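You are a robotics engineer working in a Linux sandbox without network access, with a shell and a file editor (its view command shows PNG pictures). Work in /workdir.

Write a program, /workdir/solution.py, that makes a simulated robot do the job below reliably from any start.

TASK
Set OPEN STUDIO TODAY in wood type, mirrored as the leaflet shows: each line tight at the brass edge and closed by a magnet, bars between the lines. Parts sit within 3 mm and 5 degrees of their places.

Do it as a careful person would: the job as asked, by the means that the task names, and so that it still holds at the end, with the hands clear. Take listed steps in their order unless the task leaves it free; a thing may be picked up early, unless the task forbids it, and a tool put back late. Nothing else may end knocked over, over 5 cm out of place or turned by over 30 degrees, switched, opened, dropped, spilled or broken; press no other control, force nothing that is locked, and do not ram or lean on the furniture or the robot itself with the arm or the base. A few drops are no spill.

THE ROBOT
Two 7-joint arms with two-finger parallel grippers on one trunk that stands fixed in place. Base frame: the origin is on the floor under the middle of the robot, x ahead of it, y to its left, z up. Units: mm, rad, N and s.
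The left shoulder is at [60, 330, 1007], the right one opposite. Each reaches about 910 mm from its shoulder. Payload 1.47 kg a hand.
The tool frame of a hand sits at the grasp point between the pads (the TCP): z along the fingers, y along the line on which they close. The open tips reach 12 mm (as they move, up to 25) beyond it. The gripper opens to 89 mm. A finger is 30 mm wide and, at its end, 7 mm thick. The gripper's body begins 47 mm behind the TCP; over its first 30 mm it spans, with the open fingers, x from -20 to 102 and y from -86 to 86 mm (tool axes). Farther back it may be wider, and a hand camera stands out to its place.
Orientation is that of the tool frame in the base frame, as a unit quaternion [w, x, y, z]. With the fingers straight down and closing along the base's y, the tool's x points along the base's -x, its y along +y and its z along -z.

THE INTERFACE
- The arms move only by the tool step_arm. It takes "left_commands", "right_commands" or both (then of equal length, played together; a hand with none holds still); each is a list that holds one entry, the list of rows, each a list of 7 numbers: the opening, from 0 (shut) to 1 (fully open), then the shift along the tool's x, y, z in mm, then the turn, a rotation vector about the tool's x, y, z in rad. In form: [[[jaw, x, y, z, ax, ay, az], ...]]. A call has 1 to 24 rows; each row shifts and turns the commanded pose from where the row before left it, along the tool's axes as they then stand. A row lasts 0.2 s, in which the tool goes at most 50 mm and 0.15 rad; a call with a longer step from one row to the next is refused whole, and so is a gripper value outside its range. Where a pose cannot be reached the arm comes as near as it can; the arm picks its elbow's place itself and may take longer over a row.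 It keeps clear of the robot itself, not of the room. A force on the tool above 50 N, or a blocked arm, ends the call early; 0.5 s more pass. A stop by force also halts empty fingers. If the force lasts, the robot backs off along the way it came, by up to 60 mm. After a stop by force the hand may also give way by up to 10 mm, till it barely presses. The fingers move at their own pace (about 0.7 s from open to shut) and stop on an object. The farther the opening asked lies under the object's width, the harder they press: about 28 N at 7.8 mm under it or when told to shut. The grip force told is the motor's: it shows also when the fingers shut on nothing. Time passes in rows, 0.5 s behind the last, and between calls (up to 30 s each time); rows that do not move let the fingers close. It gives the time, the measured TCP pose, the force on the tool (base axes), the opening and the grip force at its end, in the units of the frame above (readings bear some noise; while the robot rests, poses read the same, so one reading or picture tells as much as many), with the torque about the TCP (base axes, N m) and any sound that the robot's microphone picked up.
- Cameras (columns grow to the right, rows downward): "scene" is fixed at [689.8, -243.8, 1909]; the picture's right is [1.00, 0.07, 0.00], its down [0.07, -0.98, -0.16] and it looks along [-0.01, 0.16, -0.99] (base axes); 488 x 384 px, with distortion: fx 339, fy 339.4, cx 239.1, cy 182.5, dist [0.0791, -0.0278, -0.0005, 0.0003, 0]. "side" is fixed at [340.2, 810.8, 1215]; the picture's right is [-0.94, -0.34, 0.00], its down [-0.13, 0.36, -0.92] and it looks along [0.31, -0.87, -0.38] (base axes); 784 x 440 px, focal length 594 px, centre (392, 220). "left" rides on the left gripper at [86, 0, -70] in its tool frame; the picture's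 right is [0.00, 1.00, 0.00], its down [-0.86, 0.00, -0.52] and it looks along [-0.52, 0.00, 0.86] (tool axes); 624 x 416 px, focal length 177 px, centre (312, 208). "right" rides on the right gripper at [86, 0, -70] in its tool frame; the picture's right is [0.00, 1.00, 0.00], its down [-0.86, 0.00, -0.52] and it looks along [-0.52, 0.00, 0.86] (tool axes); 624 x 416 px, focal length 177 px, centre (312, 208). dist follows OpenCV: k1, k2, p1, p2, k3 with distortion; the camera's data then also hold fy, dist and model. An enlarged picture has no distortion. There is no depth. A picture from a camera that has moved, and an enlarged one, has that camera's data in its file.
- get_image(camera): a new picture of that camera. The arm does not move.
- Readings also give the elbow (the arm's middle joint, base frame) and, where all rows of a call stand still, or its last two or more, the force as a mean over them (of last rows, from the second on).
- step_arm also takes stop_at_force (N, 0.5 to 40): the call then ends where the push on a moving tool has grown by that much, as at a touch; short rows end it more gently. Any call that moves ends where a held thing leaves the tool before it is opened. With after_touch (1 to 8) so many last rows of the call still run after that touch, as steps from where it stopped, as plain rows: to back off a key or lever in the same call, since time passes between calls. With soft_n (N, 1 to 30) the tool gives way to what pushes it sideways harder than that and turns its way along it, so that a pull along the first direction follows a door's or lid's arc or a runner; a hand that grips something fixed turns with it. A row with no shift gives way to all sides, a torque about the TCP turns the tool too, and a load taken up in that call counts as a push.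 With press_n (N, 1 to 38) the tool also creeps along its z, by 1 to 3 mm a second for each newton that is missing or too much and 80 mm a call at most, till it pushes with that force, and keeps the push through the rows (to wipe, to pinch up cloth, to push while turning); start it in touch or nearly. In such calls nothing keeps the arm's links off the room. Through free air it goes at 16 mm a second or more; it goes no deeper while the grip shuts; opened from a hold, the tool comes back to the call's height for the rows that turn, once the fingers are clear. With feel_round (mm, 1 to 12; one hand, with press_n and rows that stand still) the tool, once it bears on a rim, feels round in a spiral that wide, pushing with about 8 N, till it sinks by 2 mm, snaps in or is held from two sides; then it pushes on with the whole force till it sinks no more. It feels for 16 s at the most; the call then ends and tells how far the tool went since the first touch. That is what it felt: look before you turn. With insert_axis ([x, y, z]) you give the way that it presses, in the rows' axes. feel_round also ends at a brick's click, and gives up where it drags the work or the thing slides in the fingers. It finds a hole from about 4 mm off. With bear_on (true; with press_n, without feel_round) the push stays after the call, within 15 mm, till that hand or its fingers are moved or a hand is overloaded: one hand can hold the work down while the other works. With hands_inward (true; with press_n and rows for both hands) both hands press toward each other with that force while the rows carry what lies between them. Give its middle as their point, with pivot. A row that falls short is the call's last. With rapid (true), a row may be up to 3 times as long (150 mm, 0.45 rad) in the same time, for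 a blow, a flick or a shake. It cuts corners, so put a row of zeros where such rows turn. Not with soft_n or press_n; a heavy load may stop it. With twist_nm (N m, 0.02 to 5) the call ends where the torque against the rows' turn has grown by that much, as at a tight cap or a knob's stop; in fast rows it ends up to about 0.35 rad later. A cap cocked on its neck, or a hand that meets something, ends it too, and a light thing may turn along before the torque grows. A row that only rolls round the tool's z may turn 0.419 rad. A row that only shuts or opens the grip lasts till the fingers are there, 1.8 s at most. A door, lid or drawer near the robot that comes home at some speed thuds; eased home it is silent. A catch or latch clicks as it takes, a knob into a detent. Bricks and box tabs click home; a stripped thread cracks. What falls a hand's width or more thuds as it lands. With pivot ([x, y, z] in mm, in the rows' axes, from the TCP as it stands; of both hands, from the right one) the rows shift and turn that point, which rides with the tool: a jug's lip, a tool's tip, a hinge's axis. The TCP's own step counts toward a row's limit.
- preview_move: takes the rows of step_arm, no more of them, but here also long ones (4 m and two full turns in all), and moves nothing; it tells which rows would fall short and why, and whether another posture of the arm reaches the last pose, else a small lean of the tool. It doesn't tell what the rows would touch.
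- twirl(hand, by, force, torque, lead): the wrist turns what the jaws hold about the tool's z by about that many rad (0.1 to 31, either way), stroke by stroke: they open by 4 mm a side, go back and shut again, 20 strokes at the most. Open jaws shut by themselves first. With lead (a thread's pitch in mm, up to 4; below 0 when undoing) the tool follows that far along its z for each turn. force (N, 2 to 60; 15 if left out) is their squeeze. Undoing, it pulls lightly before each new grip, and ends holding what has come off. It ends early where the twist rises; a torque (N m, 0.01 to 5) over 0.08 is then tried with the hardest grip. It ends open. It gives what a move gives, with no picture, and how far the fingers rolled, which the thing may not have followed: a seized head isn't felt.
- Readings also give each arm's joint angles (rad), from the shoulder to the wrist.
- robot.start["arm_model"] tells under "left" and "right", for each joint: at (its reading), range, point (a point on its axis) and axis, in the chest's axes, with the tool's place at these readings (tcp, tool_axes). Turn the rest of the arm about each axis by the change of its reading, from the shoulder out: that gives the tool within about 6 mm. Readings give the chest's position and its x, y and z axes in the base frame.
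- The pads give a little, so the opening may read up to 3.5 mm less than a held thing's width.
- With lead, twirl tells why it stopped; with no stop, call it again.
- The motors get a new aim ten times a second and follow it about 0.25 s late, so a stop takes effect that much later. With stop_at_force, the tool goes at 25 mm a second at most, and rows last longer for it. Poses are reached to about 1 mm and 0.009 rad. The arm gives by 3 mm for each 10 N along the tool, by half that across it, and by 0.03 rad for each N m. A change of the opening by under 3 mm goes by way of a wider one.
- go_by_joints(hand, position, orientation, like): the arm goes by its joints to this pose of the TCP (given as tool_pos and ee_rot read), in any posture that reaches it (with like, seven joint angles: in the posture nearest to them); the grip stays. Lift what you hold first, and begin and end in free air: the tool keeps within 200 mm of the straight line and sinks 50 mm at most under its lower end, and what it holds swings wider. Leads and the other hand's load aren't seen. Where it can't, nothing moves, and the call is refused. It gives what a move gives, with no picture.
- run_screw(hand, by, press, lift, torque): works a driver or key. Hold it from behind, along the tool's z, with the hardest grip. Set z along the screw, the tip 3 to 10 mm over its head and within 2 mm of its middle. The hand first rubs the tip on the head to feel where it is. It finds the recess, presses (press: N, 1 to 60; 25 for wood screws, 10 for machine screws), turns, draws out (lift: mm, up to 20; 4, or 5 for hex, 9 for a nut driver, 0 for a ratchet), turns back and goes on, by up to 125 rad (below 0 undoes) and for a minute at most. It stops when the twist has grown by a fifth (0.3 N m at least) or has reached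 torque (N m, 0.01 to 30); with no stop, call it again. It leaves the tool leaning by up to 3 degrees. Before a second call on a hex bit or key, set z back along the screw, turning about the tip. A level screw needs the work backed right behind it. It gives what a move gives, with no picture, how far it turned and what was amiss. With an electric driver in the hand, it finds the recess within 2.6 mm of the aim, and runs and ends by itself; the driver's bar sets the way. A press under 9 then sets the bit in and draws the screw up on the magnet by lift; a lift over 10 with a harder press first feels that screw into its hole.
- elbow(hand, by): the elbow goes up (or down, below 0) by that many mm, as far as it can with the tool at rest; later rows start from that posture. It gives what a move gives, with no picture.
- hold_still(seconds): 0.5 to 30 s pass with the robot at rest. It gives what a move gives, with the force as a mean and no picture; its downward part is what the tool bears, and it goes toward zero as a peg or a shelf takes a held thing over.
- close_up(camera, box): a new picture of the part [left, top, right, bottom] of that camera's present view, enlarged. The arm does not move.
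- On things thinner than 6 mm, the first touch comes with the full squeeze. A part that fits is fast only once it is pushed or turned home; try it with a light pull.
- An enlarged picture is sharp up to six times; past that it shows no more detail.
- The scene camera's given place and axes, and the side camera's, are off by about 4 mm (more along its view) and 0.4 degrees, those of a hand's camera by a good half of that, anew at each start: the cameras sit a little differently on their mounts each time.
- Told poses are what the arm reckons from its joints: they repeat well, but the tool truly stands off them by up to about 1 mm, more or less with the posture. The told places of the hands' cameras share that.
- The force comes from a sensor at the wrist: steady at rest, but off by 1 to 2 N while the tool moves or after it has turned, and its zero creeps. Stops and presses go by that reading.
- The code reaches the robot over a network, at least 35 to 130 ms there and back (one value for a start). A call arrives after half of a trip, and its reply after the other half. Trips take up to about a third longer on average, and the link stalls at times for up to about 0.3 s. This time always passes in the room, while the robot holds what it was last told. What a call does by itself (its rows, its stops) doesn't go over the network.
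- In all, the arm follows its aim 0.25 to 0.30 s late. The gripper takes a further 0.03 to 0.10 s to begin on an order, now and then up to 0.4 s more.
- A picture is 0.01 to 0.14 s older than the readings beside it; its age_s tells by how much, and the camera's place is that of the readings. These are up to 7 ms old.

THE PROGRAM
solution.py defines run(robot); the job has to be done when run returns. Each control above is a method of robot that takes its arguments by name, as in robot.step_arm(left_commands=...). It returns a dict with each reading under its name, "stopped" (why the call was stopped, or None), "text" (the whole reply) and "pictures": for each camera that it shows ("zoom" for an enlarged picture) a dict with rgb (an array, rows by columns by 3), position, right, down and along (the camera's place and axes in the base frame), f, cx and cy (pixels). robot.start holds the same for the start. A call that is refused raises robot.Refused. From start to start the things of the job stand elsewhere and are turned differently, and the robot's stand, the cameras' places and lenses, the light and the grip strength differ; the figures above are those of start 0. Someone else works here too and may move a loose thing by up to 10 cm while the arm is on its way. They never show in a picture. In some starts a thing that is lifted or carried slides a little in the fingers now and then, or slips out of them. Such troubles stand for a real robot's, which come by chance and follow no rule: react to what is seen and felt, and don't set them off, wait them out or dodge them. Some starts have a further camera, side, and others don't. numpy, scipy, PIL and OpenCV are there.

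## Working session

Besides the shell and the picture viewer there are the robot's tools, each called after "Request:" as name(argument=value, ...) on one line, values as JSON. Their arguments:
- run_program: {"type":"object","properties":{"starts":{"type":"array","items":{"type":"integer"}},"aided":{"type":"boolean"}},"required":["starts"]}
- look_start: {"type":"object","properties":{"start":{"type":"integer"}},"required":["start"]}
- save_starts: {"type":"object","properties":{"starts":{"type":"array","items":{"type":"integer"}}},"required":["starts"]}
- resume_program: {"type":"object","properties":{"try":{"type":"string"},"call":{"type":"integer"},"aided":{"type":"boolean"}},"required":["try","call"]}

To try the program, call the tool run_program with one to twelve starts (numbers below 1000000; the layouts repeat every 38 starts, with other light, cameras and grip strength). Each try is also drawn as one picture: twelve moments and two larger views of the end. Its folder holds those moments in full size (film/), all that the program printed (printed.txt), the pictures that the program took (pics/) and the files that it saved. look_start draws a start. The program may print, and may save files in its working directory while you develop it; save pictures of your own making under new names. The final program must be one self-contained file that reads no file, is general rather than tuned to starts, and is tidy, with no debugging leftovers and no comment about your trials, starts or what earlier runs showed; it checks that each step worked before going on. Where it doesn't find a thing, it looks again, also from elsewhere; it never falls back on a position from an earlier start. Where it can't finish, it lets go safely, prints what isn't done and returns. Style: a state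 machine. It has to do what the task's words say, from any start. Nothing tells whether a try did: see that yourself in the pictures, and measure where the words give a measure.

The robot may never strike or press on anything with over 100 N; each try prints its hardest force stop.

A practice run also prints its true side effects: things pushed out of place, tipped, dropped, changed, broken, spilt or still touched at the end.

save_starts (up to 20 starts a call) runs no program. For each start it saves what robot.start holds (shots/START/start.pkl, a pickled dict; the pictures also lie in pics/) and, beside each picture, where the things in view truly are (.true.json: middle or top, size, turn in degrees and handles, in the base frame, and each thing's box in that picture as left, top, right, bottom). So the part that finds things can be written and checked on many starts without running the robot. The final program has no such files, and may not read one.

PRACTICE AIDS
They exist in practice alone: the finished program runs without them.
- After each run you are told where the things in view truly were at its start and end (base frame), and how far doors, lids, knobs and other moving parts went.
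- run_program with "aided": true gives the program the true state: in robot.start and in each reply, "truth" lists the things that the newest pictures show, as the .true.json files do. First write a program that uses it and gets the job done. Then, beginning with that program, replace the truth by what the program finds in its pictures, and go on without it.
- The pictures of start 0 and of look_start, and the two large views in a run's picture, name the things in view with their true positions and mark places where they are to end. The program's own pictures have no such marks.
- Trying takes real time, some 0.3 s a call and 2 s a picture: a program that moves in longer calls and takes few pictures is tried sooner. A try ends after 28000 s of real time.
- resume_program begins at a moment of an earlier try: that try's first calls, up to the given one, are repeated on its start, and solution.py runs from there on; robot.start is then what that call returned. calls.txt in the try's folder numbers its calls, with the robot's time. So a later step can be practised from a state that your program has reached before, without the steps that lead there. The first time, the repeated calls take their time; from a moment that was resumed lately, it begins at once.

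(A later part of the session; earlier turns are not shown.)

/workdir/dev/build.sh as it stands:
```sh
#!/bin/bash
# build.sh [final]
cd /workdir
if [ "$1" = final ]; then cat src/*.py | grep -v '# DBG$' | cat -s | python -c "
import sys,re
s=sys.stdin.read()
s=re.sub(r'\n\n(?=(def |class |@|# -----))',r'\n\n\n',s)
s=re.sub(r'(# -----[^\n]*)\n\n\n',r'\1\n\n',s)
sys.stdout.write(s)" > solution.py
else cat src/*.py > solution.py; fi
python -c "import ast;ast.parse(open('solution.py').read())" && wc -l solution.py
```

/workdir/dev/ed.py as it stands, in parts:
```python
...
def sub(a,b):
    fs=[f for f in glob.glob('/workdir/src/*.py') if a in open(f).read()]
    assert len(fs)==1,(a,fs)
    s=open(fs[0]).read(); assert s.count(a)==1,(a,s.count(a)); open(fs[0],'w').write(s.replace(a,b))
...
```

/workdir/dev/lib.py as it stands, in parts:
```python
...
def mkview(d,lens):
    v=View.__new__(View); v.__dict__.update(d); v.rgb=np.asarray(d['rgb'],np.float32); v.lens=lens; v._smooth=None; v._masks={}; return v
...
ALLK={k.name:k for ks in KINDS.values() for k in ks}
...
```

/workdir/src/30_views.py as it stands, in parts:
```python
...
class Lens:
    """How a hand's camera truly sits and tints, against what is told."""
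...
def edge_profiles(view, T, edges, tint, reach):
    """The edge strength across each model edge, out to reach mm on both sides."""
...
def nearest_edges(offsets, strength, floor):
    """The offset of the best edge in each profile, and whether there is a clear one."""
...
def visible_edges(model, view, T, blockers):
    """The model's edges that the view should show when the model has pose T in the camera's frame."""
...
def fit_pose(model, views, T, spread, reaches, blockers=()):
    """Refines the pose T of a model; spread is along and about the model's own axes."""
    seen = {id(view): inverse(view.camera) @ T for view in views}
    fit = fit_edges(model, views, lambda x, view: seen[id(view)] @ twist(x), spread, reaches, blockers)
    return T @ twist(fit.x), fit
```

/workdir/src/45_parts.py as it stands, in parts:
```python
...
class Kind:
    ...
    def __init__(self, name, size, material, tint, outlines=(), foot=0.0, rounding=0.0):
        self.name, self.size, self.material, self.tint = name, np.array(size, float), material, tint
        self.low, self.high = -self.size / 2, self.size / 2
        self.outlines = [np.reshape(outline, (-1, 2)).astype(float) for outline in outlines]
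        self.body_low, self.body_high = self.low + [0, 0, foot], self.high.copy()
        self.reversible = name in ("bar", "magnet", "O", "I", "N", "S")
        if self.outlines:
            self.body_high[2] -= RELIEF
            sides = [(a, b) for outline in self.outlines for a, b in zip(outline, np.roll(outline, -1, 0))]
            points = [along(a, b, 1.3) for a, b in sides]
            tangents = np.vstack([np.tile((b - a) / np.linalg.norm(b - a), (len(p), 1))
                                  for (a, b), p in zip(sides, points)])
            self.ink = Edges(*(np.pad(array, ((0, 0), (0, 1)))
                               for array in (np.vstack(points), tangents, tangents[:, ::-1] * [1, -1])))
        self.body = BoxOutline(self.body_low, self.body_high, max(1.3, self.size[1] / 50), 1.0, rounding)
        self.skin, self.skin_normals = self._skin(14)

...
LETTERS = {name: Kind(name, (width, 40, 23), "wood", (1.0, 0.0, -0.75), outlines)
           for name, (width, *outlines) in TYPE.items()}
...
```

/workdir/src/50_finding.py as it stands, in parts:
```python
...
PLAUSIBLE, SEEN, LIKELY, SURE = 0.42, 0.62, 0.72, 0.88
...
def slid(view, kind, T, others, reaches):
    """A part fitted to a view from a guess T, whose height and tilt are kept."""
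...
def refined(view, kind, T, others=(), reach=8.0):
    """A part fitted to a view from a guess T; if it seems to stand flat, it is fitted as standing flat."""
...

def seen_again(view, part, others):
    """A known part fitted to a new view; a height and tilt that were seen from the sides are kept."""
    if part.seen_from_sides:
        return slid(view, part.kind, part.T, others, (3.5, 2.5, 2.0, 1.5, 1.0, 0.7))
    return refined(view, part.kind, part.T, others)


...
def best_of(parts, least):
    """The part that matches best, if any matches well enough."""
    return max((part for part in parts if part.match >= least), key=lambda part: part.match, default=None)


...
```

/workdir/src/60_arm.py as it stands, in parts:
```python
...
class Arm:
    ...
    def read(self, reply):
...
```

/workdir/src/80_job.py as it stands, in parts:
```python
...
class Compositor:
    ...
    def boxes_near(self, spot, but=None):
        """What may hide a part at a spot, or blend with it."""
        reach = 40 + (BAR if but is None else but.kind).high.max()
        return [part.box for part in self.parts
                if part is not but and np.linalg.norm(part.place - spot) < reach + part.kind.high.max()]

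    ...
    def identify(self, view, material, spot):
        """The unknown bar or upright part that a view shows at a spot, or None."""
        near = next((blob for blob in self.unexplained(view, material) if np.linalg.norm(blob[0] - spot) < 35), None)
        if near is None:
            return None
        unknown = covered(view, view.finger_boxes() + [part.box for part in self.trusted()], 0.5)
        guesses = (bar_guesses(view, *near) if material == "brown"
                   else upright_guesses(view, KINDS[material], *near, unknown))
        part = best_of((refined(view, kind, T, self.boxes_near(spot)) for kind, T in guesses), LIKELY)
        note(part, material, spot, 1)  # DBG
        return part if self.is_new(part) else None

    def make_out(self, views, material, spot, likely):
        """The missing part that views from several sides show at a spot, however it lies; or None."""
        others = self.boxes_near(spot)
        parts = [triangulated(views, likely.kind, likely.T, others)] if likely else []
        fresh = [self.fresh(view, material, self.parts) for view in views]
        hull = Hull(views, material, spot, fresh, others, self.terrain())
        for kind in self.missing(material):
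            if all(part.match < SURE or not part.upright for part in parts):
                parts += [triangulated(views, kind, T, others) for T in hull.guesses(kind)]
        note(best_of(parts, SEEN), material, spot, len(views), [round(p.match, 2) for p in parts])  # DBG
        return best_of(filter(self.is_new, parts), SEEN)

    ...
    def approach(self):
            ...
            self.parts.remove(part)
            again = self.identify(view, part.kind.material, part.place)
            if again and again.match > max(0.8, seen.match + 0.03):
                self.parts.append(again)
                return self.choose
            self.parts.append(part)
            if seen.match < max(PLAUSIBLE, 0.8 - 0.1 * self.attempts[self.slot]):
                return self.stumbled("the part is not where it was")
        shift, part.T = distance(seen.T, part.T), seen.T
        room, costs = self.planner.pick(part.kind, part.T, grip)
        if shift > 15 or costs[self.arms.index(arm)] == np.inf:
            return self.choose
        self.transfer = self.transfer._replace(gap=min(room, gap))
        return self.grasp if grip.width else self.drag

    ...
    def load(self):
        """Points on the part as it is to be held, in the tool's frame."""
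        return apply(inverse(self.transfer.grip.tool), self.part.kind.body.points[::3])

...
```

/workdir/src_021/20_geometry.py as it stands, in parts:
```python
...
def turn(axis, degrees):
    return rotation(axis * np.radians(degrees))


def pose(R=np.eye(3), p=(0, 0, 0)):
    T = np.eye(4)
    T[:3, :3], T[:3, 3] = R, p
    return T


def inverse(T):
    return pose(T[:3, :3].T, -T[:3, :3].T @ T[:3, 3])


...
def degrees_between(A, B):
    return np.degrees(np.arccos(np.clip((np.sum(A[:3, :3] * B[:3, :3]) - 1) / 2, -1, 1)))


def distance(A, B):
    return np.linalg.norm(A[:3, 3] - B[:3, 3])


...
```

```bash
cd /workdir && cp -r src src_022 && cat dev/ed.py && python - <<'EOF'
exec(open('dev/ed.py').read())
sub('''("bar", "magnet", "O", "I", "N", "S")''','''("bar", "magnet", "O", "I", "N")''')
sub('''def seen_again(view, part, others):
    """A known part fitted to a new view; a height and tilt that were seen from the sides are kept."""
    if part.seen_from_sides:
        return slid(view, part.kind, part.T, others, (3.5, 2.5, 2.0, 1.5, 1.0, 0.7))
    return refined(view, part.kind, part.T, others)
''','''def misfit(view, kind, T, others):
    """How far, on average, the edges of a part that is fitted near the pose T stay off the picture's."""
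    T = inverse(view.camera) @ fit_pose(kind, [view], T, (1, 1, 1, 0.02, 0.02, 0.02), (0.7, 0.6, 0.6), others)[0]
    _, _, scale, offsets, strength = edge_profiles(view, T, visible_edges(kind, view, T, others), kind.tint, 0.7)
    offset = nearest_edges(offsets, strength, kind.edge_floor)[0] / scale
    return np.minimum(np.abs(offset - np.median(offset)), 0.4).mean()


def right_way_up(view, part, others):
    """The part, turned round if it is an S and fits better so: its head is only slightly smaller than its foot."""
    if part and part.kind is LETTERS["S"] and part.upright and part.match >= SEEN:
        turned = part.T @ pose(turn(Z, 180))
        if misfit(view, part.kind, turned, others) < misfit(view, part.kind, part.T, others) - 0.01:
            part.T = turned
    return part


def seen_again(view, part, others):
    """A known part fitted to a new view; a height and tilt that were seen from the sides are kept."""
    if part.seen_from_sides:
        return slid(view, part.kind, part.T, others, (3.5, 2.5, 2.0, 1.5, 1.0, 0.7))
    return right_way_up(view, refined(view, part.kind, part.T, others), others)
''')
sub('''        part = best_of((refined(view, kind, T, self.boxes_near(spot)) for kind, T in guesses), LIKELY)
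''','''        others = self.boxes_near(spot)
        part = right_way_up(view, best_of((refined(view, kind, T, others) for kind, T in guesses), LIKELY), others)
''')
sub('''        shift, part.T = distance(seen.T, part.T), seen.T
''','''        elsewhere, part.T = distance(seen.T, part.T) > 15 or degrees_between(seen.T, part.T) > 45, seen.T
''')
sub('''if shift > 15 or costs''','''if elsewhere or costs''')
EOF
cat > dev/t19.py <<'EOF'
exec(open('dev/lib.py').read())
S=pickle.load(open('/tmp/sviews.pkl','rb')); k=ALLK['S']; rs=[]
for d,what,dd,off,gain,T,o,m in S:
    L=Lens(); L.offset,L.gain=off,gain; v=mkview(dd,L)
    a,b=[misfit(v,k,G,o) for G in (T,T@pose(turn(Z,180)))]
    ok=[degrees_between(right_way_up(v,refined(v,k,G,o),o).T,T)<10 for G in (T,T@pose(turn(Z,180)))]
    rs.append((what,round(b-a,3),ok))
print(sorted(r[1] for r in rs if r[0]=='hover'),sorted(r[1] for r in rs if r[0]=='survey'),sum(all(r[2]) for r in rs),len(rs))
EOF
python dev/t19.py; sed -n 1,60p src/70_planning.py
```

```text
import glob
def sub(a,b):
    fs=[f for f in glob.glob('/workdir/src/*.py') if a in open(f).read()]
    assert len(fs)==1,(a,fs)
    s=open(fs[0]).read(); assert s.count(a)==1,(a,s.count(a)); open(fs[0],'w').write(s.replace(a,b))
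def between(a,b,new):
    fs=[f for f in glob.glob('/workdir/src/*.py') if a in open(f).read()]
    assert len(fs)==1,(a,fs)
    s=open(fs[0]).read(); assert s.count(a)==1,(a,s.count(a)); i=s.index(a); j=s.index(b,i+len(a)) if b else len(s); open(fs[0],'w').write(s[:i]+new+s[j:])
[np.float64(0.033), np.float64(0.037), np.float64(0.037), np.float64(0.038), np.float64(0.038), np.float64(0.039), np.float64(0.04), np.float64(0.04), np.float64(0.04), np.float64(0.04), np.float64(0.04), np.float64(0.041), np.float64(0.042), np.float64(0.042), np.float64(0.043), np.float64(0.043), np.float64(0.043), np.float64(0.044), np.float64(0.045), np.float64(0.045), np.float64(0.047), np.float64(0.052)] [np.float64(0.026), np.float64(0.034), np.float64(0.035), np.float64(0.036), np.float64(0.036), np.float64(0.036), np.float64(0.038), np.float64(0.038), np.float64(0.044), np.float64(0.045), np.float64(0.047), np.float64(0.048), np.float64(0.05), np.float64(0.052), np.float64(0.053), np.float64(0.053), np.float64(0.057)] 39 39


# --------------------------------------------------------------------------- planning

class Slot:
    """The place of one part in the chase; line is None for a bar."""

    def __init__(self, kind, x, y, line):
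        self.kind, self.line = kind, line
        self.T = pose(turn(Z, 0 if line is None else -90), (x, y, kind.high[2]))
        self.poses = [self.T, self.T @ pose(turn(Z, 180))] if kind.reversible else [self.T]

    def offset(self, part):
        return part.place - self.T[:3, 3]

    def holds(self, part):
        """Whether the part sits here. A letter may still stand off the brass: the magnet pushes it tight."""
        dx, dy, dz = self.offset(part)
        near = abs(dx) < 2.3 and -2.5 < dy < 12 if self.kind.outlines else np.hypot(dx, dy) < 2.5
        return (part.kind is self.kind and near and abs(dz) < 1.8
                and min(degrees_between(part.T, T) for T in self.poses) < (1.2 if self.line is None else 3.5))

    def __str__(self):
        return "a bar" if self.line is None else "the {} of {}".format(self.kind.name, LINES[self.line])


def leaflet_order():
    """The slots in the order of the leaflet: the bars, then each line from the brass on, closed by its magnet."""
    slots = [Slot(BAR, x, 0.0, None) for x in (PITCH / 2, -PITCH / 2)]
    for line, word in enumerate(LINES):
        y = BRASS_Y
        for kind in [LETTERS[letter] for letter in word] + [MAGNET]:
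            slots.append(Slot(kind, PITCH * (1 - line), y + kind.high[0] - UNDERSIZE / 2, line))
            y += kind.size[0] - UNDERSIZE
    return slots


def channel_of(kind, T):
    """The line in whose channel a letter or magnet at T stands, or None."""
    line = round(1 - T[0, 3] / PITCH)
    inside = 0 <= line < len(LINES) and abs(T[0, 3] - PITCH * (1 - line)) < 4 and abs(T[1, 3]) < -BRASS_Y
    square = T[2, 2] > 0.99 and abs(T[0, 1]) > 0.97
    return line if inside and square and kind is not BAR and T[2, 3] < kind.high[2] + 8 else None


@lru_cache(None)
def hand_points(opening):
    """Points on the hand's edges; all but the fingers are taken as a little larger than they are."""
    points = []
    for low, high in hand_boxes(opening):
        swell, spacing = (0, 4) if high[2] > 0 else (4, 12)
        outline = BoxOutline(np.subtract(low, swell), np.add(high, swell), spacing)
        points += [outline.points, outline.corners]
    return np.vstack(points)


class Terrain:
    """How high things stand on and round the press, in cells of 1 mm."""

    CORNER, SHAPE = np.array([-260, -700]), np.array([760, 1400])
```

```bash
cd /workdir && dev/build.sh
```

```text
2345 solution.py
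```

Request:
run_program(starts=[49,50,51,52,53,54,55,56,57,58,59,60])

```text
start 49: the program ran to its end; ended at 893 s after 607 calls; force stops 0; side effects: none; picture: runs/023_start49/film.png
truly, at the start (base frame, mm): spacing bar middle [577.0, -252.0, 764.0], turned 0.0 degrees; spacing bar middle [577.0, 42.0, 764.0], turned 0.0 degrees; letter o block middle [636.0, 278.0, 762.0], turned 178.0 degrees; letter p block middle [490.0, -508.0, 762.0], turned -110.0 degrees; letter e block middle [552.0, 292.0, 762.0], turned 114.0 degrees; letter n block middle [570.0, -362.0, 770.0], turned 107.0 degrees; red block magnet middle [649.0, 216.0, 769.0], turned -90.0 degrees; letter s block middle [587.0, -502.0, 762.0], turned 88.0 degrees; letter t block middle [649.0, 98.0, 770.0], turned -90.0 degrees; letter u block middle [497.0, -297.0, 770.0], turned -31.0 degrees; letter d block middle [503.0, 159.0, 770.0], turned -95.0 degrees; letter i block middle [688.0, -493.0, 762.0], turned 120.0 degrees; letter o block middle [492.0, 282.0, 762.0], turned 99.0 degrees; red block magnet middle [667.0, -437.0, 769.0], turned 110.0 degrees; letter t block middle [554.0, 229.0, 770.0], turned -7.0 degrees; letter o block middle [640.0, -346.0, 770.0], turned 131.0 degrees
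truly, at the end (base frame, mm): spacing bar middle [607.0, -105.0, 768.0], turned 90.0 degrees; spacing bar middle [548.0, -106.0, 768.0], turned 90.0 degrees; letter o block middle [577.0, -77.0, 774.0], turned 90.0 degrees; letter p block middle [636.0, -161.0, 774.0], turned -90.0 degrees; letter e block middle [636.0, -139.0, 774.0], turned -90.0 degrees; letter n block middle [636.0, -115.0, 774.0], turned -90.0 degrees; red block magnet middle [576.0, -52.0, 773.0], turned 90.0 degrees; letter s block middle [578.0, -187.0, 774.0], turned -90.0 degrees; letter t block middle [518.0, -188.0, 774.0], turned -90.0 degrees; letter u block middle [577.0, -142.0, 774.0], turned -90.0 degrees; letter d block middle [518.0, -139.0, 774.0], turned -90.0 degrees; letter i block middle [577.0, -97.0, 774.0], turned -90.0 degrees; letter o block middle [519.0, -164.0, 774.0], turned -90.0 degrees; red block magnet middle [635.0, -89.0, 773.0], turned -89.0 degrees; letter t block middle [577.0, -166.0, 774.0], turned -90.0 degrees; letter o block middle [636.0, -185.0, 774.0], turned -90.0 degrees
Trying again for the O of OPEN: the grip was not the part's width.
All three lines are set and closed.

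start 50: the program ran to its end; ended at 874 s after 606 calls; force stops 0; side effects: none; picture: runs/023_start50/film.png
truly, at the start (base frame, mm): spacing bar middle [627.0, -102.0, 764.0], turned 0.0 degrees; spacing bar middle [627.0, 192.0, 764.0], turned 0.0 degrees; letter o block middle [594.0, 437.0, 762.0], turned -174.0 degrees; letter p block middle [637.0, -394.0, 762.0], turned 141.0 degrees; letter e block middle [525.0, 278.0, 770.0], turned 88.0 degrees; letter n block middle [598.0, -225.0, 770.0], turned 165.0 degrees; red block magnet middle [702.0, 383.0, 769.0], turned -178.0 degrees; letter s block middle [550.0, -365.0, 762.0], turned -83.0 degrees; letter t block middle [620.0, 336.0, 770.0], turned 105.0 degrees; letter u block middle [696.0, -348.0, 762.0], turned -23.0 degrees; letter d block middle [629.0, 284.0, 770.0], turned 150.0 degrees; letter i block middle [710.0, -175.0, 770.0], turned -173.0 degrees; letter o block middle [523.0, 419.0, 766.0], turned 81.0 degrees; red block magnet middle [699.0, -276.0, 769.0], turned -90.0 degrees; letter t block middle [656.0, 467.0, 762.0], turned 17.0 degrees; letter o block middle [802.0, 15.0, 762.0], turned -95.0 degrees
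truly, at the end (base frame, mm): spacing bar middle [656.0, 45.0, 768.0], turned 90.0 degrees; spacing bar middle [597.0, 45.0, 768.0], turned 90.0 degrees; letter o block middle [686.0, -35.0, 774.0], turned 90.0 degrees; letter p block middle [686.0, -11.0, 774.0], turned -90.0 degrees; letter e block middle [685.0, 11.0, 774.0], turned -90.0 degrees; letter n block middle [685.0, 35.0, 774.0], turned 90.0 degrees; red block magnet middle [686.0, 61.0, 773.0], turned 90.0 degrees; letter s block middle [627.0, -37.0, 774.0], turned -90.0 degrees; letter t block middle [568.0, -38.0, 774.0], turned -90.0 degrees; letter u block middle [627.0, 8.0, 774.0], turned -90.0 degrees; letter d block middle [568.0, 11.0, 774.0], turned -90.0 degrees; letter i block middle [626.0, 53.0, 774.0], turned 90.0 degrees; letter o block middle [626.0, 72.0, 774.0], turned -90.0 degrees; red block magnet middle [626.0, 97.0, 773.0], turned 90.0 degrees; letter t block middle [627.0, -16.0, 774.0], turned -90.0 degrees; letter o block middle [568.0, -15.0, 774.0], turned 90.0 degrees
All three lines are set and closed.

start 51: the program ran to its end; ended at 864 s after 621 calls; force stops 0; side effects: none; picture: runs/023_start51/film.png
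truly, at the start (base frame, mm): spacing bar middle [577.0, -202.0, 764.0], turned 0.0 degrees; spacing bar middle [577.0, 92.0, 764.0], turned 0.0 degrees; letter o block middle [577.0, 207.0, 770.0], turned -90.0 degrees; letter p block middle [497.0, -447.0, 762.0], turned -10.0 degrees; letter e block middle [660.0, 252.0, 770.0], turned -124.0 degrees; letter n block middle [475.0, -353.0, 770.0], turned -36.0 degrees; red block magnet middle [645.0, 354.0, 761.0], turned 11.0 degrees; letter s block middle [752.0, -272.0, 762.0], turned 110.0 degrees; letter t block middle [519.0, 338.0, 762.0], turned 158.0 degrees; letter u block middle [553.0, -453.0, 762.0], turned 131.0 degrees; letter d block middle [505.0, 266.0, 770.0], turned -90.0 degrees; letter i block middle [686.0, -271.0, 770.0], turned -88.0 degrees; letter o block middle [505.0, 207.0, 770.0], turned -90.0 degrees; red block magnet middle [649.0, -376.0, 769.0], turned -90.0 degrees; letter t block middle [577.0, 148.0, 770.0], turned -90.0 degrees; letter o block middle [615.0, -439.0, 762.0], turned -167.0 degrees
truly, at the end (base frame, mm): spacing bar middle [607.0, -55.0, 768.0], turned 90.0 degrees; spacing bar middle [548.0, -55.0, 768.0], turned 90.0 degrees; letter o block middle [577.0, -27.0, 774.0], turned 90.0 degrees; letter p block middle [636.0, -110.0, 774.0], turned -90.0 degrees; letter e block middle [636.0, -89.0, 774.0], turned -90.0 degrees; letter n block middle [636.0, -65.0, 774.0], turned 90.0 degrees; red block magnet middle [519.0, -11.0, 773.0], turned -90.0 degrees; letter s block middle [577.0, -137.0, 774.0], turned -90.0 degrees; letter t block middle [577.0, -115.0, 774.0], turned -90.0 degrees; letter u block middle [578.0, -91.0, 774.0], turned -90.0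 degrees; letter d block middle [578.0, -65.0, 774.0], turned -90.0 degrees; letter i block middle [577.0, -46.0, 774.0], turned 90.0 degrees; letter o block middle [518.0, -114.0, 774.0], turned 90.0 degrees; red block magnet middle [578.0, -2.0, 773.0], turned 90.0 degrees; letter t block middle [518.0, -137.0, 774.0], turned -90.0 degrees; letter o block middle [636.0, -135.0, 774.0], turned 90.0 degrees
Trying again for the magnet of OPEN: the part left the fingers.
Trying again for the T of STUDIO: the part is not where it was.
All three lines are set and closed.

start 52: the program ran to its end; ended at 956 s after 659 calls; force stops 0; side effects: none; picture: runs/023_start52/film.png
truly, at the start (base frame, mm): spacing bar middle [677.0, -152.0, 764.0], turned 0.0 degrees; spacing bar middle [677.0, 142.0, 764.0], turned 0.0 degrees; letter o block middle [589.0, 389.0, 762.0], turned 69.0 degrees; letter p block middle [758.0, -267.0, 770.0], turned -141.0 degrees; letter e block middle [616.0, 190.0, 770.0], turned -6.0 degrees; letter n block middle [625.0, -278.0, 770.0], turned 55.0 degrees; red block magnet middle [749.0, 316.0, 769.0], turned -90.0 degrees; letter s block middle [858.0, -430.0, 762.0], turned -2.0 degrees; letter t block middle [740.0, 354.0, 770.0], turned 89.0 degrees; letter u block middle [702.0, -204.0, 770.0], turned -70.0 degrees; letter d block middle [600.0, 257.0, 770.0], turned 17.0 degrees; letter i block middle [832.0, -117.0, 762.0], turned -49.0 degrees; letter o block middle [658.0, 206.0, 770.0], turned -170.0 degrees; red block magnet middle [749.0, -326.0, 769.0], turned -90.0 degrees; letter t block middle [676.0, 388.0, 760.0], turned 48.0 degrees; letter o block middle [685.0, -429.0, 762.0],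 turned 174.0 degrees
truly, at the end (base frame, mm): spacing bar middle [648.0, -6.0, 768.0], turned 90.0 degrees; spacing bar middle [706.0, -6.0, 768.0], turned -90.0 degrees; letter o block middle [618.0, -64.0, 774.0], turned -90.0 degrees; letter p block middle [736.0, -61.0, 774.0], turned -90.0 degrees; letter e block middle [736.0, -39.0, 774.0], turned -90.0 degrees; letter n block middle [736.0, -15.0, 774.0], turned -90.0 degrees; red block magnet middle [736.0, 11.0, 773.0], turned -90.0 degrees; letter s block middle [677.0, -87.0, 774.0], turned -90.0 degrees; letter t block middle [677.0, -66.0, 774.0], turned -90.0 degrees; letter u block middle [677.0, -42.0, 774.0], turned -90.0 degrees; letter d block middle [619.0, -39.0, 774.0], turned -90.0 degrees; letter i block middle [677.0, 3.0, 774.0], turned 90.0 degrees; letter o block middle [677.0, 23.0, 774.0], turned 90.0 degrees; red block magnet middle [619.0, 39.0, 773.0], turned 90.0 degrees; letter t block middle [619.0, -88.0, 774.0], turned -90.0 degrees; letter o block middle [736.0, -85.0, 774.0], turned -90.0 degrees
All three lines are set and closed.

start 53: the program ran to its end; ended at 971 s after 643 calls; force stops 0; side effects: none; picture: runs/023_start53/film.png
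truly, at the start (base frame, mm): spacing bar middle [627.0, -252.0, 764.0], turned 0.0 degrees; spacing bar middle [627.0, 42.0, 764.0], turned 0.0 degrees; letter o block middle [786.0, -121.0, 762.0], turned -120.0 degrees; letter p block middle [746.0, -352.0, 768.0], turned 88.0 degrees; letter e block middle [538.0, 224.0, 770.0], turned -70.0 degrees; letter n block middle [544.0, -502.0, 762.0], turned 40.0 degrees; red block magnet middle [691.0, 229.0, 769.0], turned 115.0 degrees; letter s block middle [808.0, -209.0, 762.0], turned 105.0 degrees; letter t block middle [718.0, 111.0, 770.0], turned 168.0 degrees; letter u block middle [555.0, -308.0, 770.0], turned -90.0 degrees; letter d block middle [621.0, 172.0, 770.0], turned 120.0 degrees; letter i block middle [577.0, -370.0, 770.0], turned 128.0 degrees; letter o block middle [695.0, 292.0, 762.0], turned 56.0 degrees; red block magnet middle [699.0, -426.0, 769.0], turned -90.0 degrees; letter t block middle [557.0, 319.0, 762.0], turned -44.0 degrees; letter o block middle [794.0, -402.0, 762.0], turned 76.0 degrees
truly, at the end (base frame, mm): spacing bar middle [656.0, -106.0, 768.0], turned 90.0 degrees; spacing bar middle [597.0, -106.0, 768.0], turned 90.0 degrees; letter o block middle [686.0, -185.0, 774.0], turned 90.0 degrees; letter p block middle [686.0, -160.0, 774.0], turned -90.0 degrees; letter e block middle [685.0, -139.0, 774.0], turned -90.0 degrees; letter n block middle [685.0, -115.0, 774.0], turned -90.0 degrees; red block magnet middle [628.0, -52.0, 773.0], turned -90.0 degrees; letter s block middle [627.0, -187.0, 774.0], turned -90.0 degrees; letter t block middle [569.0, -188.0, 774.0], turned -90.0 degrees; letter u block middle [627.0, -141.0, 774.0], turned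 -90.0 degrees; letter d block middle [568.0, -139.0, 774.0], turned -90.0 degrees; letter i block middle [626.0, -96.0, 774.0], turned -90.0 degrees; letter o block middle [627.0, -77.0, 774.0], turned -90.0 degrees; red block magnet middle [569.0, -61.0, 773.0], turned 90.0 degrees; letter t block middle [627.0, -165.0, 774.0], turned -90.0 degrees; letter o block middle [568.0, -164.0, 774.0], turned -90.0 degrees
All three lines are set and closed.

start 54: the program ran to its end; ended at 1058 s after 668 calls; force stops 0; side effects: none; picture: runs/023_start54/film.png
truly, at the start (base frame, mm): spacing bar middle [677.0, -152.0, 764.0], turned 0.0 degrees; spacing bar middle [677.0, 142.0, 764.0], turned 0.0 degrees; letter o block middle [700.0, 254.0, 770.0], turned -115.0 degrees; letter p block middle [859.0, -157.0, 762.0], turned -161.0 degrees; letter e block middle [584.0, 198.0, 770.0], turned 41.0 degrees; letter n block middle [633.0, -456.0, 762.0], turned 66.0 degrees; red block magnet middle [749.0, 316.0, 769.0], turned -90.0 degrees; letter s block middle [659.0, -206.0, 770.0], turned 157.0 degrees; letter t block middle [696.0, 327.0, 770.0], turned 149.0 degrees; letter u block middle [848.0, -278.0, 762.0], turned 12.0 degrees; letter d block middle [683.0, 191.0, 770.0], turned -63.0 degrees; letter i block middle [848.0, -72.0, 762.0], turned 81.0 degrees; letter o block middle [620.0, 299.0, 770.0], turned -141.0 degrees; red block magnet middle [749.0, -326.0, 769.0], turned -90.0 degrees; letter t block middle [747.0, 200.0, 770.0], turned -75.0 degrees; letter o block middle [845.0, -343.0, 762.0], turned -103.0 degrees
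truly, at the end (base frame, mm): spacing bar middle [707.0, -5.0, 768.0], turned 90.0 degrees; spacing bar middle [648.0, -5.0, 768.0], turned 90.0 degrees; letter o block middle [736.0, -85.0, 774.0], turned -90.0 degrees; letter p block middle [736.0, -60.0, 774.0], turned -90.0 degrees; letter e block middle [736.0, -39.0, 774.0], turned -90.0 degrees; letter n block middle [736.0, -15.0, 774.0], turned -90.0 degrees; red block magnet middle [736.0, 11.0, 773.0], turned 90.0 degrees; letter s block middle [677.0, -87.0, 774.0], turned -90.0 degrees; letter t block middle [677.0, -66.0, 774.0], turned -90.0 degrees; letter u block middle [677.0, -42.0, 774.0], turned -90.0 degrees; letter d block middle [677.0, -16.0, 774.0], turned -90.0 degrees; letter i block middle [677.0, 3.0, 774.0], turned -90.0 degrees; letter o block middle [677.0, 23.0, 774.0], turned 90.0 degrees; red block magnet middle [618.0, 39.0, 773.0], turned 90.0 degrees; letter t block middle [618.0, -88.0, 774.0], turned -90.0 degrees; letter o block middle [618.0, -64.0, 774.0], turned 90.0 degrees
Trying again for the A of TODAY: the part left the fingers.
All three lines are set and closed.

start 55: the program ran to its end; ended at 882 s after 633 calls; force stops 0; side effects: none; picture: runs/023_start55/film.png
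truly, at the start (base frame, mm): spacing bar middle [627.0, -252.0, 764.0], turned 0.0 degrees; spacing bar middle [627.0, 42.0, 764.0], turned 0.0 degrees; letter o block middle [629.0, 233.0, 770.0], turned -154.0 degrees; letter p block middle [700.0, -514.0, 762.0], turned 178.0 degrees; letter e block middle [588.0, 88.0, 770.0], turned -32.0 degrees; letter n block middle [555.0, -367.0, 770.0], turned -90.0 degrees; red block magnet middle [710.0, 212.0, 769.0], turned -125.0 degrees; letter s block middle [769.0, -210.0, 761.0], turned 169.0 degrees; letter t block middle [772.0, -143.0, 762.0], turned 55.0 degrees; letter u block middle [709.0, -345.0, 770.0], turned -51.0 degrees; letter d block middle [573.0, 271.0, 762.0], turned -79.0 degrees; letter i block middle [780.0, -402.0, 762.0], turned -180.0 degrees; letter o block middle [710.0, 102.0, 770.0], turned 167.0 degrees; red block magnet middle [699.0, -426.0, 769.0], turned -90.0 degrees; letter t block middle [522.0, 207.0, 770.0], turned 154.0 degrees; letter o block middle [613.0, -303.0, 770.0], turned 179.0 degrees
truly, at the end (base frame, mm): spacing bar middle [597.0, -106.0, 768.0], turned 90.0 degrees; spacing bar middle [656.0, -106.0, 768.0], turned 90.0 degrees; letter o block middle [627.0, -77.0, 774.0], turned 90.0 degrees; letter p block middle [686.0, -161.0, 774.0], turned -90.0 degrees; letter e block middle [686.0, -139.0, 774.0], turned -90.0 degrees; letter n block middle [686.0, -115.0, 774.0], turned 90.0 degrees; red block magnet middle [626.0, -52.0, 773.0], turned 90.0 degrees; letter s block middle [627.0, -187.0, 774.0], turned -90.0 degrees; letter t block middle [627.0, -166.0, 774.0], turned -90.0 degrees; letter u block middle [627.0, -142.0, 774.0], turned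 -90.0 degrees; letter d block middle [568.0, -139.0, 774.0], turned -90.0 degrees; letter i block middle [627.0, -97.0, 774.0], turned 90.0 degrees; letter o block middle [569.0, -164.0, 774.0], turned 90.0 degrees; red block magnet middle [686.0, -89.0, 773.0], turned 90.0 degrees; letter t block middle [568.0, -188.0, 774.0], turned -90.0 degrees; letter o block middle [686.0, -185.0, 774.0], turned 90.0 degrees
Trying again for the O of TODAY: the part is not where it was.
All three lines are set and closed.

start 56: the program ran to its end; ended at 996 s after 691 calls; force stops 0; side effects: none; picture: runs/023_start56/film.png
truly, at the start (base frame, mm): spacing bar middle [577.0, -252.0, 764.0], turned 0.0 degrees; spacing bar middle [577.0, 42.0, 764.0], turned 0.0 degrees; letter o block middle [503.0, 300.0, 762.0], turned -41.0 degrees; letter p block middle [738.0, -357.0, 762.0], turned 16.0 degrees; letter e block middle [505.0, 98.0, 770.0], turned -90.0 degrees; letter n block middle [487.0, -481.0, 766.0], turned -58.0 degrees; red block magnet middle [649.0, 216.0, 769.0], turned -90.0 degrees; letter s block middle [520.0, -342.0, 770.0], turned 48.0 degrees; letter t block middle [649.0, 98.0, 770.0], turned -90.0 degrees; letter u block middle [575.0, -542.0, 762.0], turned -86.0 degrees; letter d block middle [490.0, 152.0, 770.0], turned 15.0 degrees; letter i block middle [737.0, -466.0, 762.0], turned 143.0 degrees; letter o block middle [596.0, 321.0, 762.0], turned 11.0 degrees; red block magnet middle [668.0, -449.0, 769.0], turned -150.0 degrees; letter t block middle [758.0, -173.0, 762.0], turned -53.0 degrees; letter o block middle [633.0, -381.0, 770.0], turned 155.0 degrees
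truly, at the end (base frame, mm): spacing bar middle [606.0, -105.0, 768.0], turned 90.0 degrees; spacing bar middle [547.0, -105.0, 768.0], turned 90.0 degrees; letter o block middle [576.0, -77.0, 774.0], turned 90.0 degrees; letter p block middle [636.0, -160.0, 774.0], turned -90.0 degrees; letter e block middle [636.0, -139.0, 774.0], turned -90.0 degrees; letter n block middle [636.0, -115.0, 774.0], turned 90.0 degrees; red block magnet middle [577.0, -52.0, 773.0], turned 90.0 degrees; letter s block middle [577.0, -187.0, 774.0], turned -90.0 degrees; letter t block middle [518.0, -188.0, 774.0], turned -90.0 degrees; letter u block middle [576.0, -142.0, 774.0], turned -90.0 degrees; letter d block middle [576.0, -116.0, 774.0], turned -90.0 degrees; letter i block middle [577.0, -97.0, 774.0], turned 90.0 degrees; letter o block middle [518.0, -164.0, 774.0], turned -90.0 degrees; red block magnet middle [635.0, -89.0, 773.0], turned 90.0 degrees; letter t block middle [577.0, -166.0, 774.0], turned -90.0 degrees; letter o block middle [636.0, -185.0, 774.0], turned -90.0 degrees
Trying again for the O of STUDIO: the fingers met something.
All three lines are set and closed.

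start 57: the program ran to its end; ended at 867 s after 575 calls; force stops 0; side effects: none; picture: runs/023_start57/film.png
truly, at the start (base frame, mm): spacing bar middle [677.0, -252.0, 764.0], turned 0.0 degrees; spacing bar middle [677.0, 42.0, 764.0], turned 0.0 degrees; letter o block middle [698.0, 86.0, 770.0], turned 52.0 degrees; letter p block middle [591.0, -374.0, 770.0], turned -143.0 degrees; letter e block middle [607.0, 110.0, 770.0], turned -87.0 degrees; letter n block middle [613.0, -483.0, 766.0], turned -20.0 degrees; red block magnet middle [749.0, 216.0, 769.0], turned -90.0 degrees; letter s block middle [766.0, -494.0, 762.0], turned 94.0 degrees; letter t block middle [591.0, 203.0, 770.0], turned -110.0 degrees; letter u block middle [838.0, -281.0, 762.0], turned 42.0 degrees; letter d block middle [655.0, 219.0, 770.0], turned -179.0 degrees; letter i block middle [828.0, -157.0, 762.0], turned 25.0 degrees; letter o block middle [605.0, 157.0, 770.0], turned -90.0 degrees; red block magnet middle [749.0, -426.0, 769.0], turned -90.0 degrees; letter t block middle [748.0, 271.0, 766.0], turned -26.0 degrees; letter o block middle [777.0, -358.0, 770.0], turned -33.0 degrees
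truly, at the end (base frame, mm): spacing bar middle [706.0, -105.0, 768.0], turned 90.0 degrees; spacing bar middle [648.0, -105.0, 768.0], turned 90.0 degrees; letter o block middle [618.0, -164.0, 774.0], turned -90.0 degrees; letter p block middle [735.0, -161.0, 774.0], turned -90.0 degrees; letter e block middle [735.0, -139.0, 774.0], turned -90.0 degrees; letter n block middle [735.0, -115.0, 774.0], turned 90.0 degrees; red block magnet middle [618.0, -61.0, 773.0], turned -90.0 degrees; letter s block middle [677.0, -187.0, 774.0], turned -90.0 degrees; letter t block middle [677.0, -166.0, 774.0], turned -90.0 degrees; letter u block middle [677.0, -142.0, 774.0], turned -90.0 degrees; letter d block middle [618.0, -139.0, 774.0], turned -90.0 degrees; letter i block middle [677.0, -97.0, 774.0], turned -90.0 degrees; letter o block middle [677.0, -77.0, 774.0], turned 90.0 degrees; red block magnet middle [676.0, -52.0, 773.0], turned -90.0 degrees; letter t block middle [618.0, -188.0, 774.0], turned -90.0 degrees; letter o block middle [736.0, -185.0, 774.0], turned 90.0 degrees
All three lines are set and closed.

start 58: the program ran to its end; ended at 964 s after 645 calls; force stops 0; side effects: none; picture: runs/023_start58/film.png
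truly, at the start (base frame, mm): spacing bar middle [577.0, -302.0, 764.0], turned 0.0 degrees; spacing bar middle [577.0, -8.0, 764.0], turned 0.0 degrees; letter o block middle [656.0, 224.0, 766.0], turned -151.0 degrees; letter p block middle [747.0, -194.0, 762.0], turned 57.0 degrees; letter e block middle [532.0, 40.0, 770.0], turned 10.0 degrees; letter n block middle [602.0, -607.0, 762.0], turned -56.0 degrees; red block magnet middle [649.0, 166.0, 769.0], turned -90.0 degrees; letter s block middle [494.0, -536.0, 761.0], turned -89.0 degrees; letter t block middle [649.0, 48.0, 770.0], turned -90.0 degrees; letter u block middle [754.0, -257.0, 762.0], turned -30.0 degrees; letter d block middle [586.0, 233.0, 762.0], turned 34.0 degrees; letter i block middle [467.0, -386.0, 770.0], turned -5.0 degrees; letter o block middle [505.0, 107.0, 770.0], turned -90.0 degrees; red block magnet middle [649.0, -476.0, 769.0], turned -90.0 degrees; letter t block middle [490.0, 224.0, 766.0], turned 149.0 degrees; letter o block middle [731.0, -368.0, 762.0], turned 17.0 degrees
truly, at the end (base frame, mm): spacing bar middle [607.0, -156.0, 768.0], turned 90.0 degrees; spacing bar middle [548.0, -156.0, 768.0], turned 90.0 degrees; letter o block middle [519.0, -214.0, 774.0], turned 90.0 degrees; letter p block middle [636.0, -210.0, 774.0], turned -90.0 degrees; letter e block middle [636.0, -189.0, 774.0], turned -90.0 degrees; letter n block middle [636.0, -165.0, 774.0], turned 90.0 degrees; red block magnet middle [519.0, -111.0, 773.0], turned 90.0 degrees; letter s block middle [577.0, -237.0, 774.0], turned -90.0 degrees; letter t block middle [577.0, -215.0, 774.0], turned -90.0 degrees; letter u block middle [578.0, -191.0, 774.0], turned -90.0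 degrees; letter d block middle [519.0, -188.0, 774.0], turned -90.0 degrees; letter i block middle [578.0, -146.0, 774.0], turned 90.0 degrees; letter o block middle [577.0, -127.0, 774.0], turned 90.0 degrees; red block magnet middle [636.0, -139.0, 773.0], turned 90.0 degrees; letter t block middle [519.0, -237.0, 774.0], turned -90.0 degrees; letter o block middle [636.0, -235.0, 774.0], turned -90.0 degrees
Trying again for the S of STUDIO: the part is not where it was.
Trying again for the magnet of STUDIO: the part left the fingers.
Trying again for the magnet of TODAY: the part left the fingers.
All three lines are set and closed.

start 59: the program ran to its end; ended at 896 s after 634 calls; force stops 0; side effects: none; picture: runs/023_start59/film.png
truly, at the start (base frame, mm): spacing bar middle [677.0, -252.0, 764.0], turned 0.0 degrees; spacing bar middle [677.0, 42.0, 764.0], turned 0.0 degrees; letter o block middle [573.0, 274.0, 766.0], turned -37.0 degrees; letter p block middle [734.0, -362.0, 770.0], turned -49.0 degrees; letter e block middle [605.0, 98.0, 770.0], turned -90.0 degrees; letter n block middle [589.0, -337.0, 770.0], turned -41.0 degrees; red block magnet middle [749.0, 216.0, 769.0], turned -90.0 degrees; letter s block middle [668.0, -351.0, 770.0], turned -136.0 degrees; letter t block middle [659.0, 183.0, 770.0], turned -24.0 degrees; letter u block middle [758.0, -497.0, 762.0], turned 105.0 degrees; letter d block middle [584.0, 162.0, 770.0], turned -180.0 degrees; letter i block middle [840.0, -298.0, 762.0], turned 20.0 degrees; letter o block middle [706.0, 291.0, 762.0], turned 65.0 degrees; red block magnet middle [749.0, -426.0, 769.0], turned -90.0 degrees; letter t block middle [578.0, 217.0, 770.0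], turned -107.0 degrees; letter o block middle [600.0, -545.0, 762.0], turned -60.0 degrees
truly, at the end (base frame, mm): spacing bar middle [704.0, -104.0, 768.0], turned 90.0 degrees; spacing bar middle [646.0, -104.0, 768.0], turned 90.0 degrees; letter o block middle [675.0, -76.0, 774.0], turned 90.0 degrees; letter p block middle [734.0, -159.0, 774.0], turned -90.0 degrees; letter e block middle [734.0, -138.0, 774.0], turned -90.0 degrees; letter n block middle [734.0, -114.0, 774.0], turned 90.0 degrees; red block magnet middle [618.0, -60.0, 773.0], turned -90.0 degrees; letter s block middle [675.0, -186.0, 774.0], turned -90.0 degrees; letter t block middle [616.0, -186.0, 774.0], turned -90.0 degrees; letter u block middle [675.0, -140.0, 774.0], turned -90.0 degrees; letter d block middle [675.0, -114.0, 774.0], turned -90.0 degrees; letter i block middle [675.0, -95.0, 774.0], turned -90.0 degrees; letter o block middle [617.0, -163.0, 774.0], turned 90.0 degrees; red block magnet middle [674.0, -51.0, 773.0], turned -90.0 degrees; letter t block middle [675.0, -164.0, 774.0], turned -90.0 degrees; letter o block middle [734.0, -184.0, 774.0], turned 90.0 degrees
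Trying again for the O of STUDIO: the part left the fingers.
Trying again for the D of TODAY: the part left the fingers.
All three lines are set and closed.

start 60: the program ran to its end; ended at 834 s after 597 calls; force stops 0; side effects: none; picture: runs/023_start60/film.png
truly, at the start (base frame, mm): spacing bar middle [577.0, -152.0, 764.0], turned 0.0 degrees; spacing bar middle [577.0, 142.0, 764.0], turned 0.0 degrees; letter o block middle [509.0, 388.0, 762.0], turned 70.0 degrees; letter p block middle [471.0, -206.0, 770.0], turned 85.0 degrees; letter e block middle [474.0, 228.0, 770.0], turned -16.0 degrees; letter n block middle [621.0, -385.0, 766.0], turned 165.0 degrees; red block magnet middle [649.0, 316.0, 769.0], turned -90.0 degrees; letter s block middle [486.0, -264.0, 770.0], turned -95.0 degrees; letter t block middle [544.0, 209.0, 770.0], turned -8.0 degrees; letter u block middle [743.0, -279.0, 762.0], turned 108.0 degrees; letter d block middle [505.0, 316.0, 770.0], turned -90.0 degrees; letter i block middle [743.0, -93.0, 762.0], turned 18.0 degrees; letter o block middle [606.0, 392.0, 762.0], turned 34.0 degrees; red block magnet middle [634.0, -307.0, 769.0], turned -176.0 degrees; letter t block middle [561.0, 262.0, 770.0], turned 72.0 degrees; letter o block middle [541.0, -251.0, 770.0], turned 1.0 degrees
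truly, at the end (base frame, mm): spacing bar middle [607.0, -5.0, 768.0], turned 90.0 degrees; spacing bar middle [548.0, -6.0, 768.0], turned 90.0 degrees; letter o block middle [519.0, -64.0, 774.0], turned -90.0 degrees; letter p block middle [636.0, -60.0, 774.0], turned -90.0 degrees; letter e block middle [636.0, -39.0, 774.0], turned -90.0 degrees; letter n block middle [636.0, -15.0, 774.0], turned -90.0 degrees; red block magnet middle [520.0, 39.0, 773.0], turned 90.0 degrees; letter s block middle [578.0, -87.0, 774.0], turned -90.0 degrees; letter t block middle [577.0, -65.0, 774.0], turned -90.0 degrees; letter u block middle [577.0, -42.0, 774.0], turned -90.0 degrees; letter d block middle [519.0, -39.0, 774.0], turned -90.0 degrees; letter i block middle [577.0, 3.0, 774.0], turned -90.0 degrees; letter o block middle [636.0, -85.0, 774.0], turned -90.0 degrees; red block magnet middle [636.0, 11.0, 773.0], turned 90.0 degrees; letter t block middle [519.0, -87.0, 774.0], turned -90.0 degrees; letter o block middle [578.0, 23.0, 774.0], turned -90.0 degrees
All three lines are set and closed.
```

```bash
cd /workdir && cat dev/lg.sh && echo ---59 && grep -n "anchor" runs/023_start59/log.txt | awk '{print $1,$2,$4,$5,$6,$7,$8,$9,$10}' | head -50 && echo ---49 && grep -n -B8 -A8 "shut" runs/023_start49/log.txt | sed -n '/O of OPEN/,+16p' | head -40; echo ---56; sed -n '/O of STUDIO/,+22p' runs/023_start56/log.txt | head -40
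```

```text
#!/bin/bash
# lg.sh RUN from to
awk -v a=$2 -v b=$3 '$1>=a && $1<=b' /workdir/runs/$1/log.txt | grep -v "  above\|  anchor\|measured.*True\|  shut\|  lowered.*False\|  pushed" | cut -d' ' -f1,3- | sed 's/  */ /g' | cut -c1-${W:-130}
---59
33:95 209 [ 0.33 -0.04 -0.64] 0.03 0.96 616
42:115 246 [-0.56 0.25 0.49] -0.04 0.91 541 2
51:136 302 [ 0.51 -0.27 -0.74] 0.05 0.86 419
61:158 341 [0.05 0.03 0.05] 0.01 0.85 635 2
71:180 383 [0.18 0.35 0.01] -0.04 0.86 709 2
81:203 430 [ 0.12 -0.04 0.1 ] 0.05 0.92
91:226 476 [-0.26 -0.12 0.12] -0.02 0.94 405 1
105:259 528 [-0.13 -0.41 0.14] -0.04 0.86 319 2
115:281 562 [-0.13 0.4 -0.11] 0.02 0.95 594 2
125:305 605 [-0.01 0.08 0.11] -0.0 0.93 548 2
135:327 652 [-0.1 -0.02 0.01] -0.01 0.91 514 2
145:349 697 [ 0.37 -0.46 0.05] 0.03 0.95 614
157:379 753 [-0.36 0.3 0.34] 0.04 0.85 797 2
172:395 781 [ 0.35 0.01 -0.59] -0.09 0.93 402
182:418 820 [-0.24 0.19 0.05] 0.04 0.92 427 2
193:442 859 [ 0.05 -0.69 -0.2 ] -0.05 0.81
203:463 894 [ 0.3 -0.06 -0.02] -0.02 0.85 286
219:506 965 [-0.09 -0.16 0.23] -0.0 0.88 964 3
238:524 991 [-0.32 0.22 -0.2 ] -0.07 0.85 442
250:549 1030 [0.04 0.12 0.59] 0.03 0.83 394 1
264:588 1100 [0. 0.45 0.07] 0.01 0.97 326 1
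274:611 1138 [-0.44 0.13 -0.14] 0.06 0.93 376 2
281:629 1175 [-2.01 0.65 -0.24] 0.07 0.87 550 2
---49
48-124  266 the O of OPEN <- O at (63, -241) right cost 0.0 gap 7.0 to [ 58. -75.  12.] lean 0 skew 0 w 40.0 [0. 0. 1.]
49-127  272   hover 1.0 [-0.7 -0.4 -0. ] 0.2 z 7.5
50:130  277   shut 0.0 of 40.0 [ 0.   0.5 -0.5] [0.2 0.1 0.2]
51-132  279    None [-0.888, 0.967, 1.15, 1.665, -0.951, 1.175, 1.374]
52-136  285   found magnet at (90, -332) 1.0 z 7.0 yaw 110 [-0.  0.  1.] 1 
53-137  286   found magnet at (-12, -330) 1.0 z 7.0 yaw 147 [0. 0. 1.] 1 
54-138  287   found O at (54, -160) 1.0 z 7.5 yaw 133 [-0.  0.  1.] 1 
55-139  289   found N at (-7, -257) 0.99 z 7.5 yaw 107 [0. 0. 1.] 1 
56-139  289 the O of OPEN <- O at (54, -160) right cost 0.0 gap 7.0 to [ 58. -75.  12.] lean 0 skew 0 w 40.0 [0. 0. 1.]
57-142  294   hover 0.99 [-0.3  0.1 -0. ] 0.1 z 7.5
58:145  298   shut 40.0 of 40.0 [ 0.6 -0.3  0.1] [ 0.2 -0.4  0.2]
59-151  312   anchor [-0.03 -0.54 -0.11] 0.02 0.8 541 2
60-152  314   in hand 0.8 [ 0.66 -2.32 -0.69] [-0.6  -0.01 -0.13]
61-154  317   above [-0.41  0.27 18.6 ] [-0.03 -0.25  0.26]
62-155  319   above [-0.21  0.07 14.9 ] [-0.11  0.32 -0.3 ]
63-156  323   lowered [ 0.09 -0.03  1.5 ] drop 1.8 [0.1 0.1 0. ] False
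64-157  326   pushed -0.43 [ 0.1  0.6 -0.4] False
---56
376  728 the O of STUDIO <- O at (20, 427) left cost 0.1 gap 7.0 to [ 0. 32. 12.] lean 0 skew 0 w 40.0 [0. 0. 1.]
381  738   hover 1.0 [-0.4 -0.2  0. ] 0.1 z -0.5
384  741    None [-1.026, 0.97, 1.281, 1.894, -1.045, 1.154, 0.85]
388  745   found magnet at (73, 321) 1.0 z 7.0 yaw 90 [-0.  0.  1.] 1 
389  746   nothing wood [ 27. 383.   6.] 1 
390  748   found O at (-73, 405) 1.0 z -0.5 yaw 139 [-0. -0.  1.] 1 
390  749   found O at (20, 426) 1.0 z -0.5 yaw 10 [0. 0. 1.] 1 
393  753   nothing wood [ 28. 384.   6.] 1 
403  769   found D at (26, 385) 0.97 z 0.5 yaw -100 [-1.  0. -0.] 4 [np.float64(0.91), np.float64(0.97), np.float64(0.59), np.float64(0.58), np.float64(0.02), np.float64(0.61), np.float64(0.48), np.float64(0.97), np.float64(0.47), np.float64(0.63), np.float64(0.02)]
403  770 the O of STUDIO <- O at (-73, 405) left cost 0.1 gap 7.0 to [ 0. 32. 12.] lean 0 skew 0 w 40.0 [0. 0. 1.]
406  776   hover 1.0 [-0.3  0.5  0. ] 0.2 z -0.5
409  779   shut 40.0 of 40.0 [-0.6 -0.4 -0.2] [0.  0.1 0.1]
414  788   anchor [ 0.02 -0.12 -0.36] -0.04 0.92 428 1
415  789   in hand 0.74 [ 0.44  0.57 -0.74] [-0.59  0.29  0.03]
417  792   above [-0.23  0.05 18.8 ] [ 0.14 -0.12  0.29]
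418  793   above [-0.03 -0.15 14.7 ] [ 0.14 -0.12  0.29]
419  795   lowered [-0.13  0.05  1.6 ] drop 1.8 [ 0.   0.1 -0.2] False
420  798   pushed 0.13 [ 0.   0.  -0.2] False
425  802   measured O 0.89 [-0.45  0.87 -0.  ] 0.1 True
425  802 the magnet of STUDIO <- magnet at (73, 321) left cost 0.0 gap 7.0 to [ 0. 58. 11.] lean 0 skew 0 w 36.0 [0. 0. 1.]
429  810   hover 0.99 [-0.3  0.2 -0. ] 0.1 z 7.0
432  814   shut 36.0 of 36.0 [-0.1  0.5 -0.1] [ 0.1 -0.1  0.2]
437  826   anchor [-0.01 -0.08 -0.02] -0.01 0.91 405 1
```

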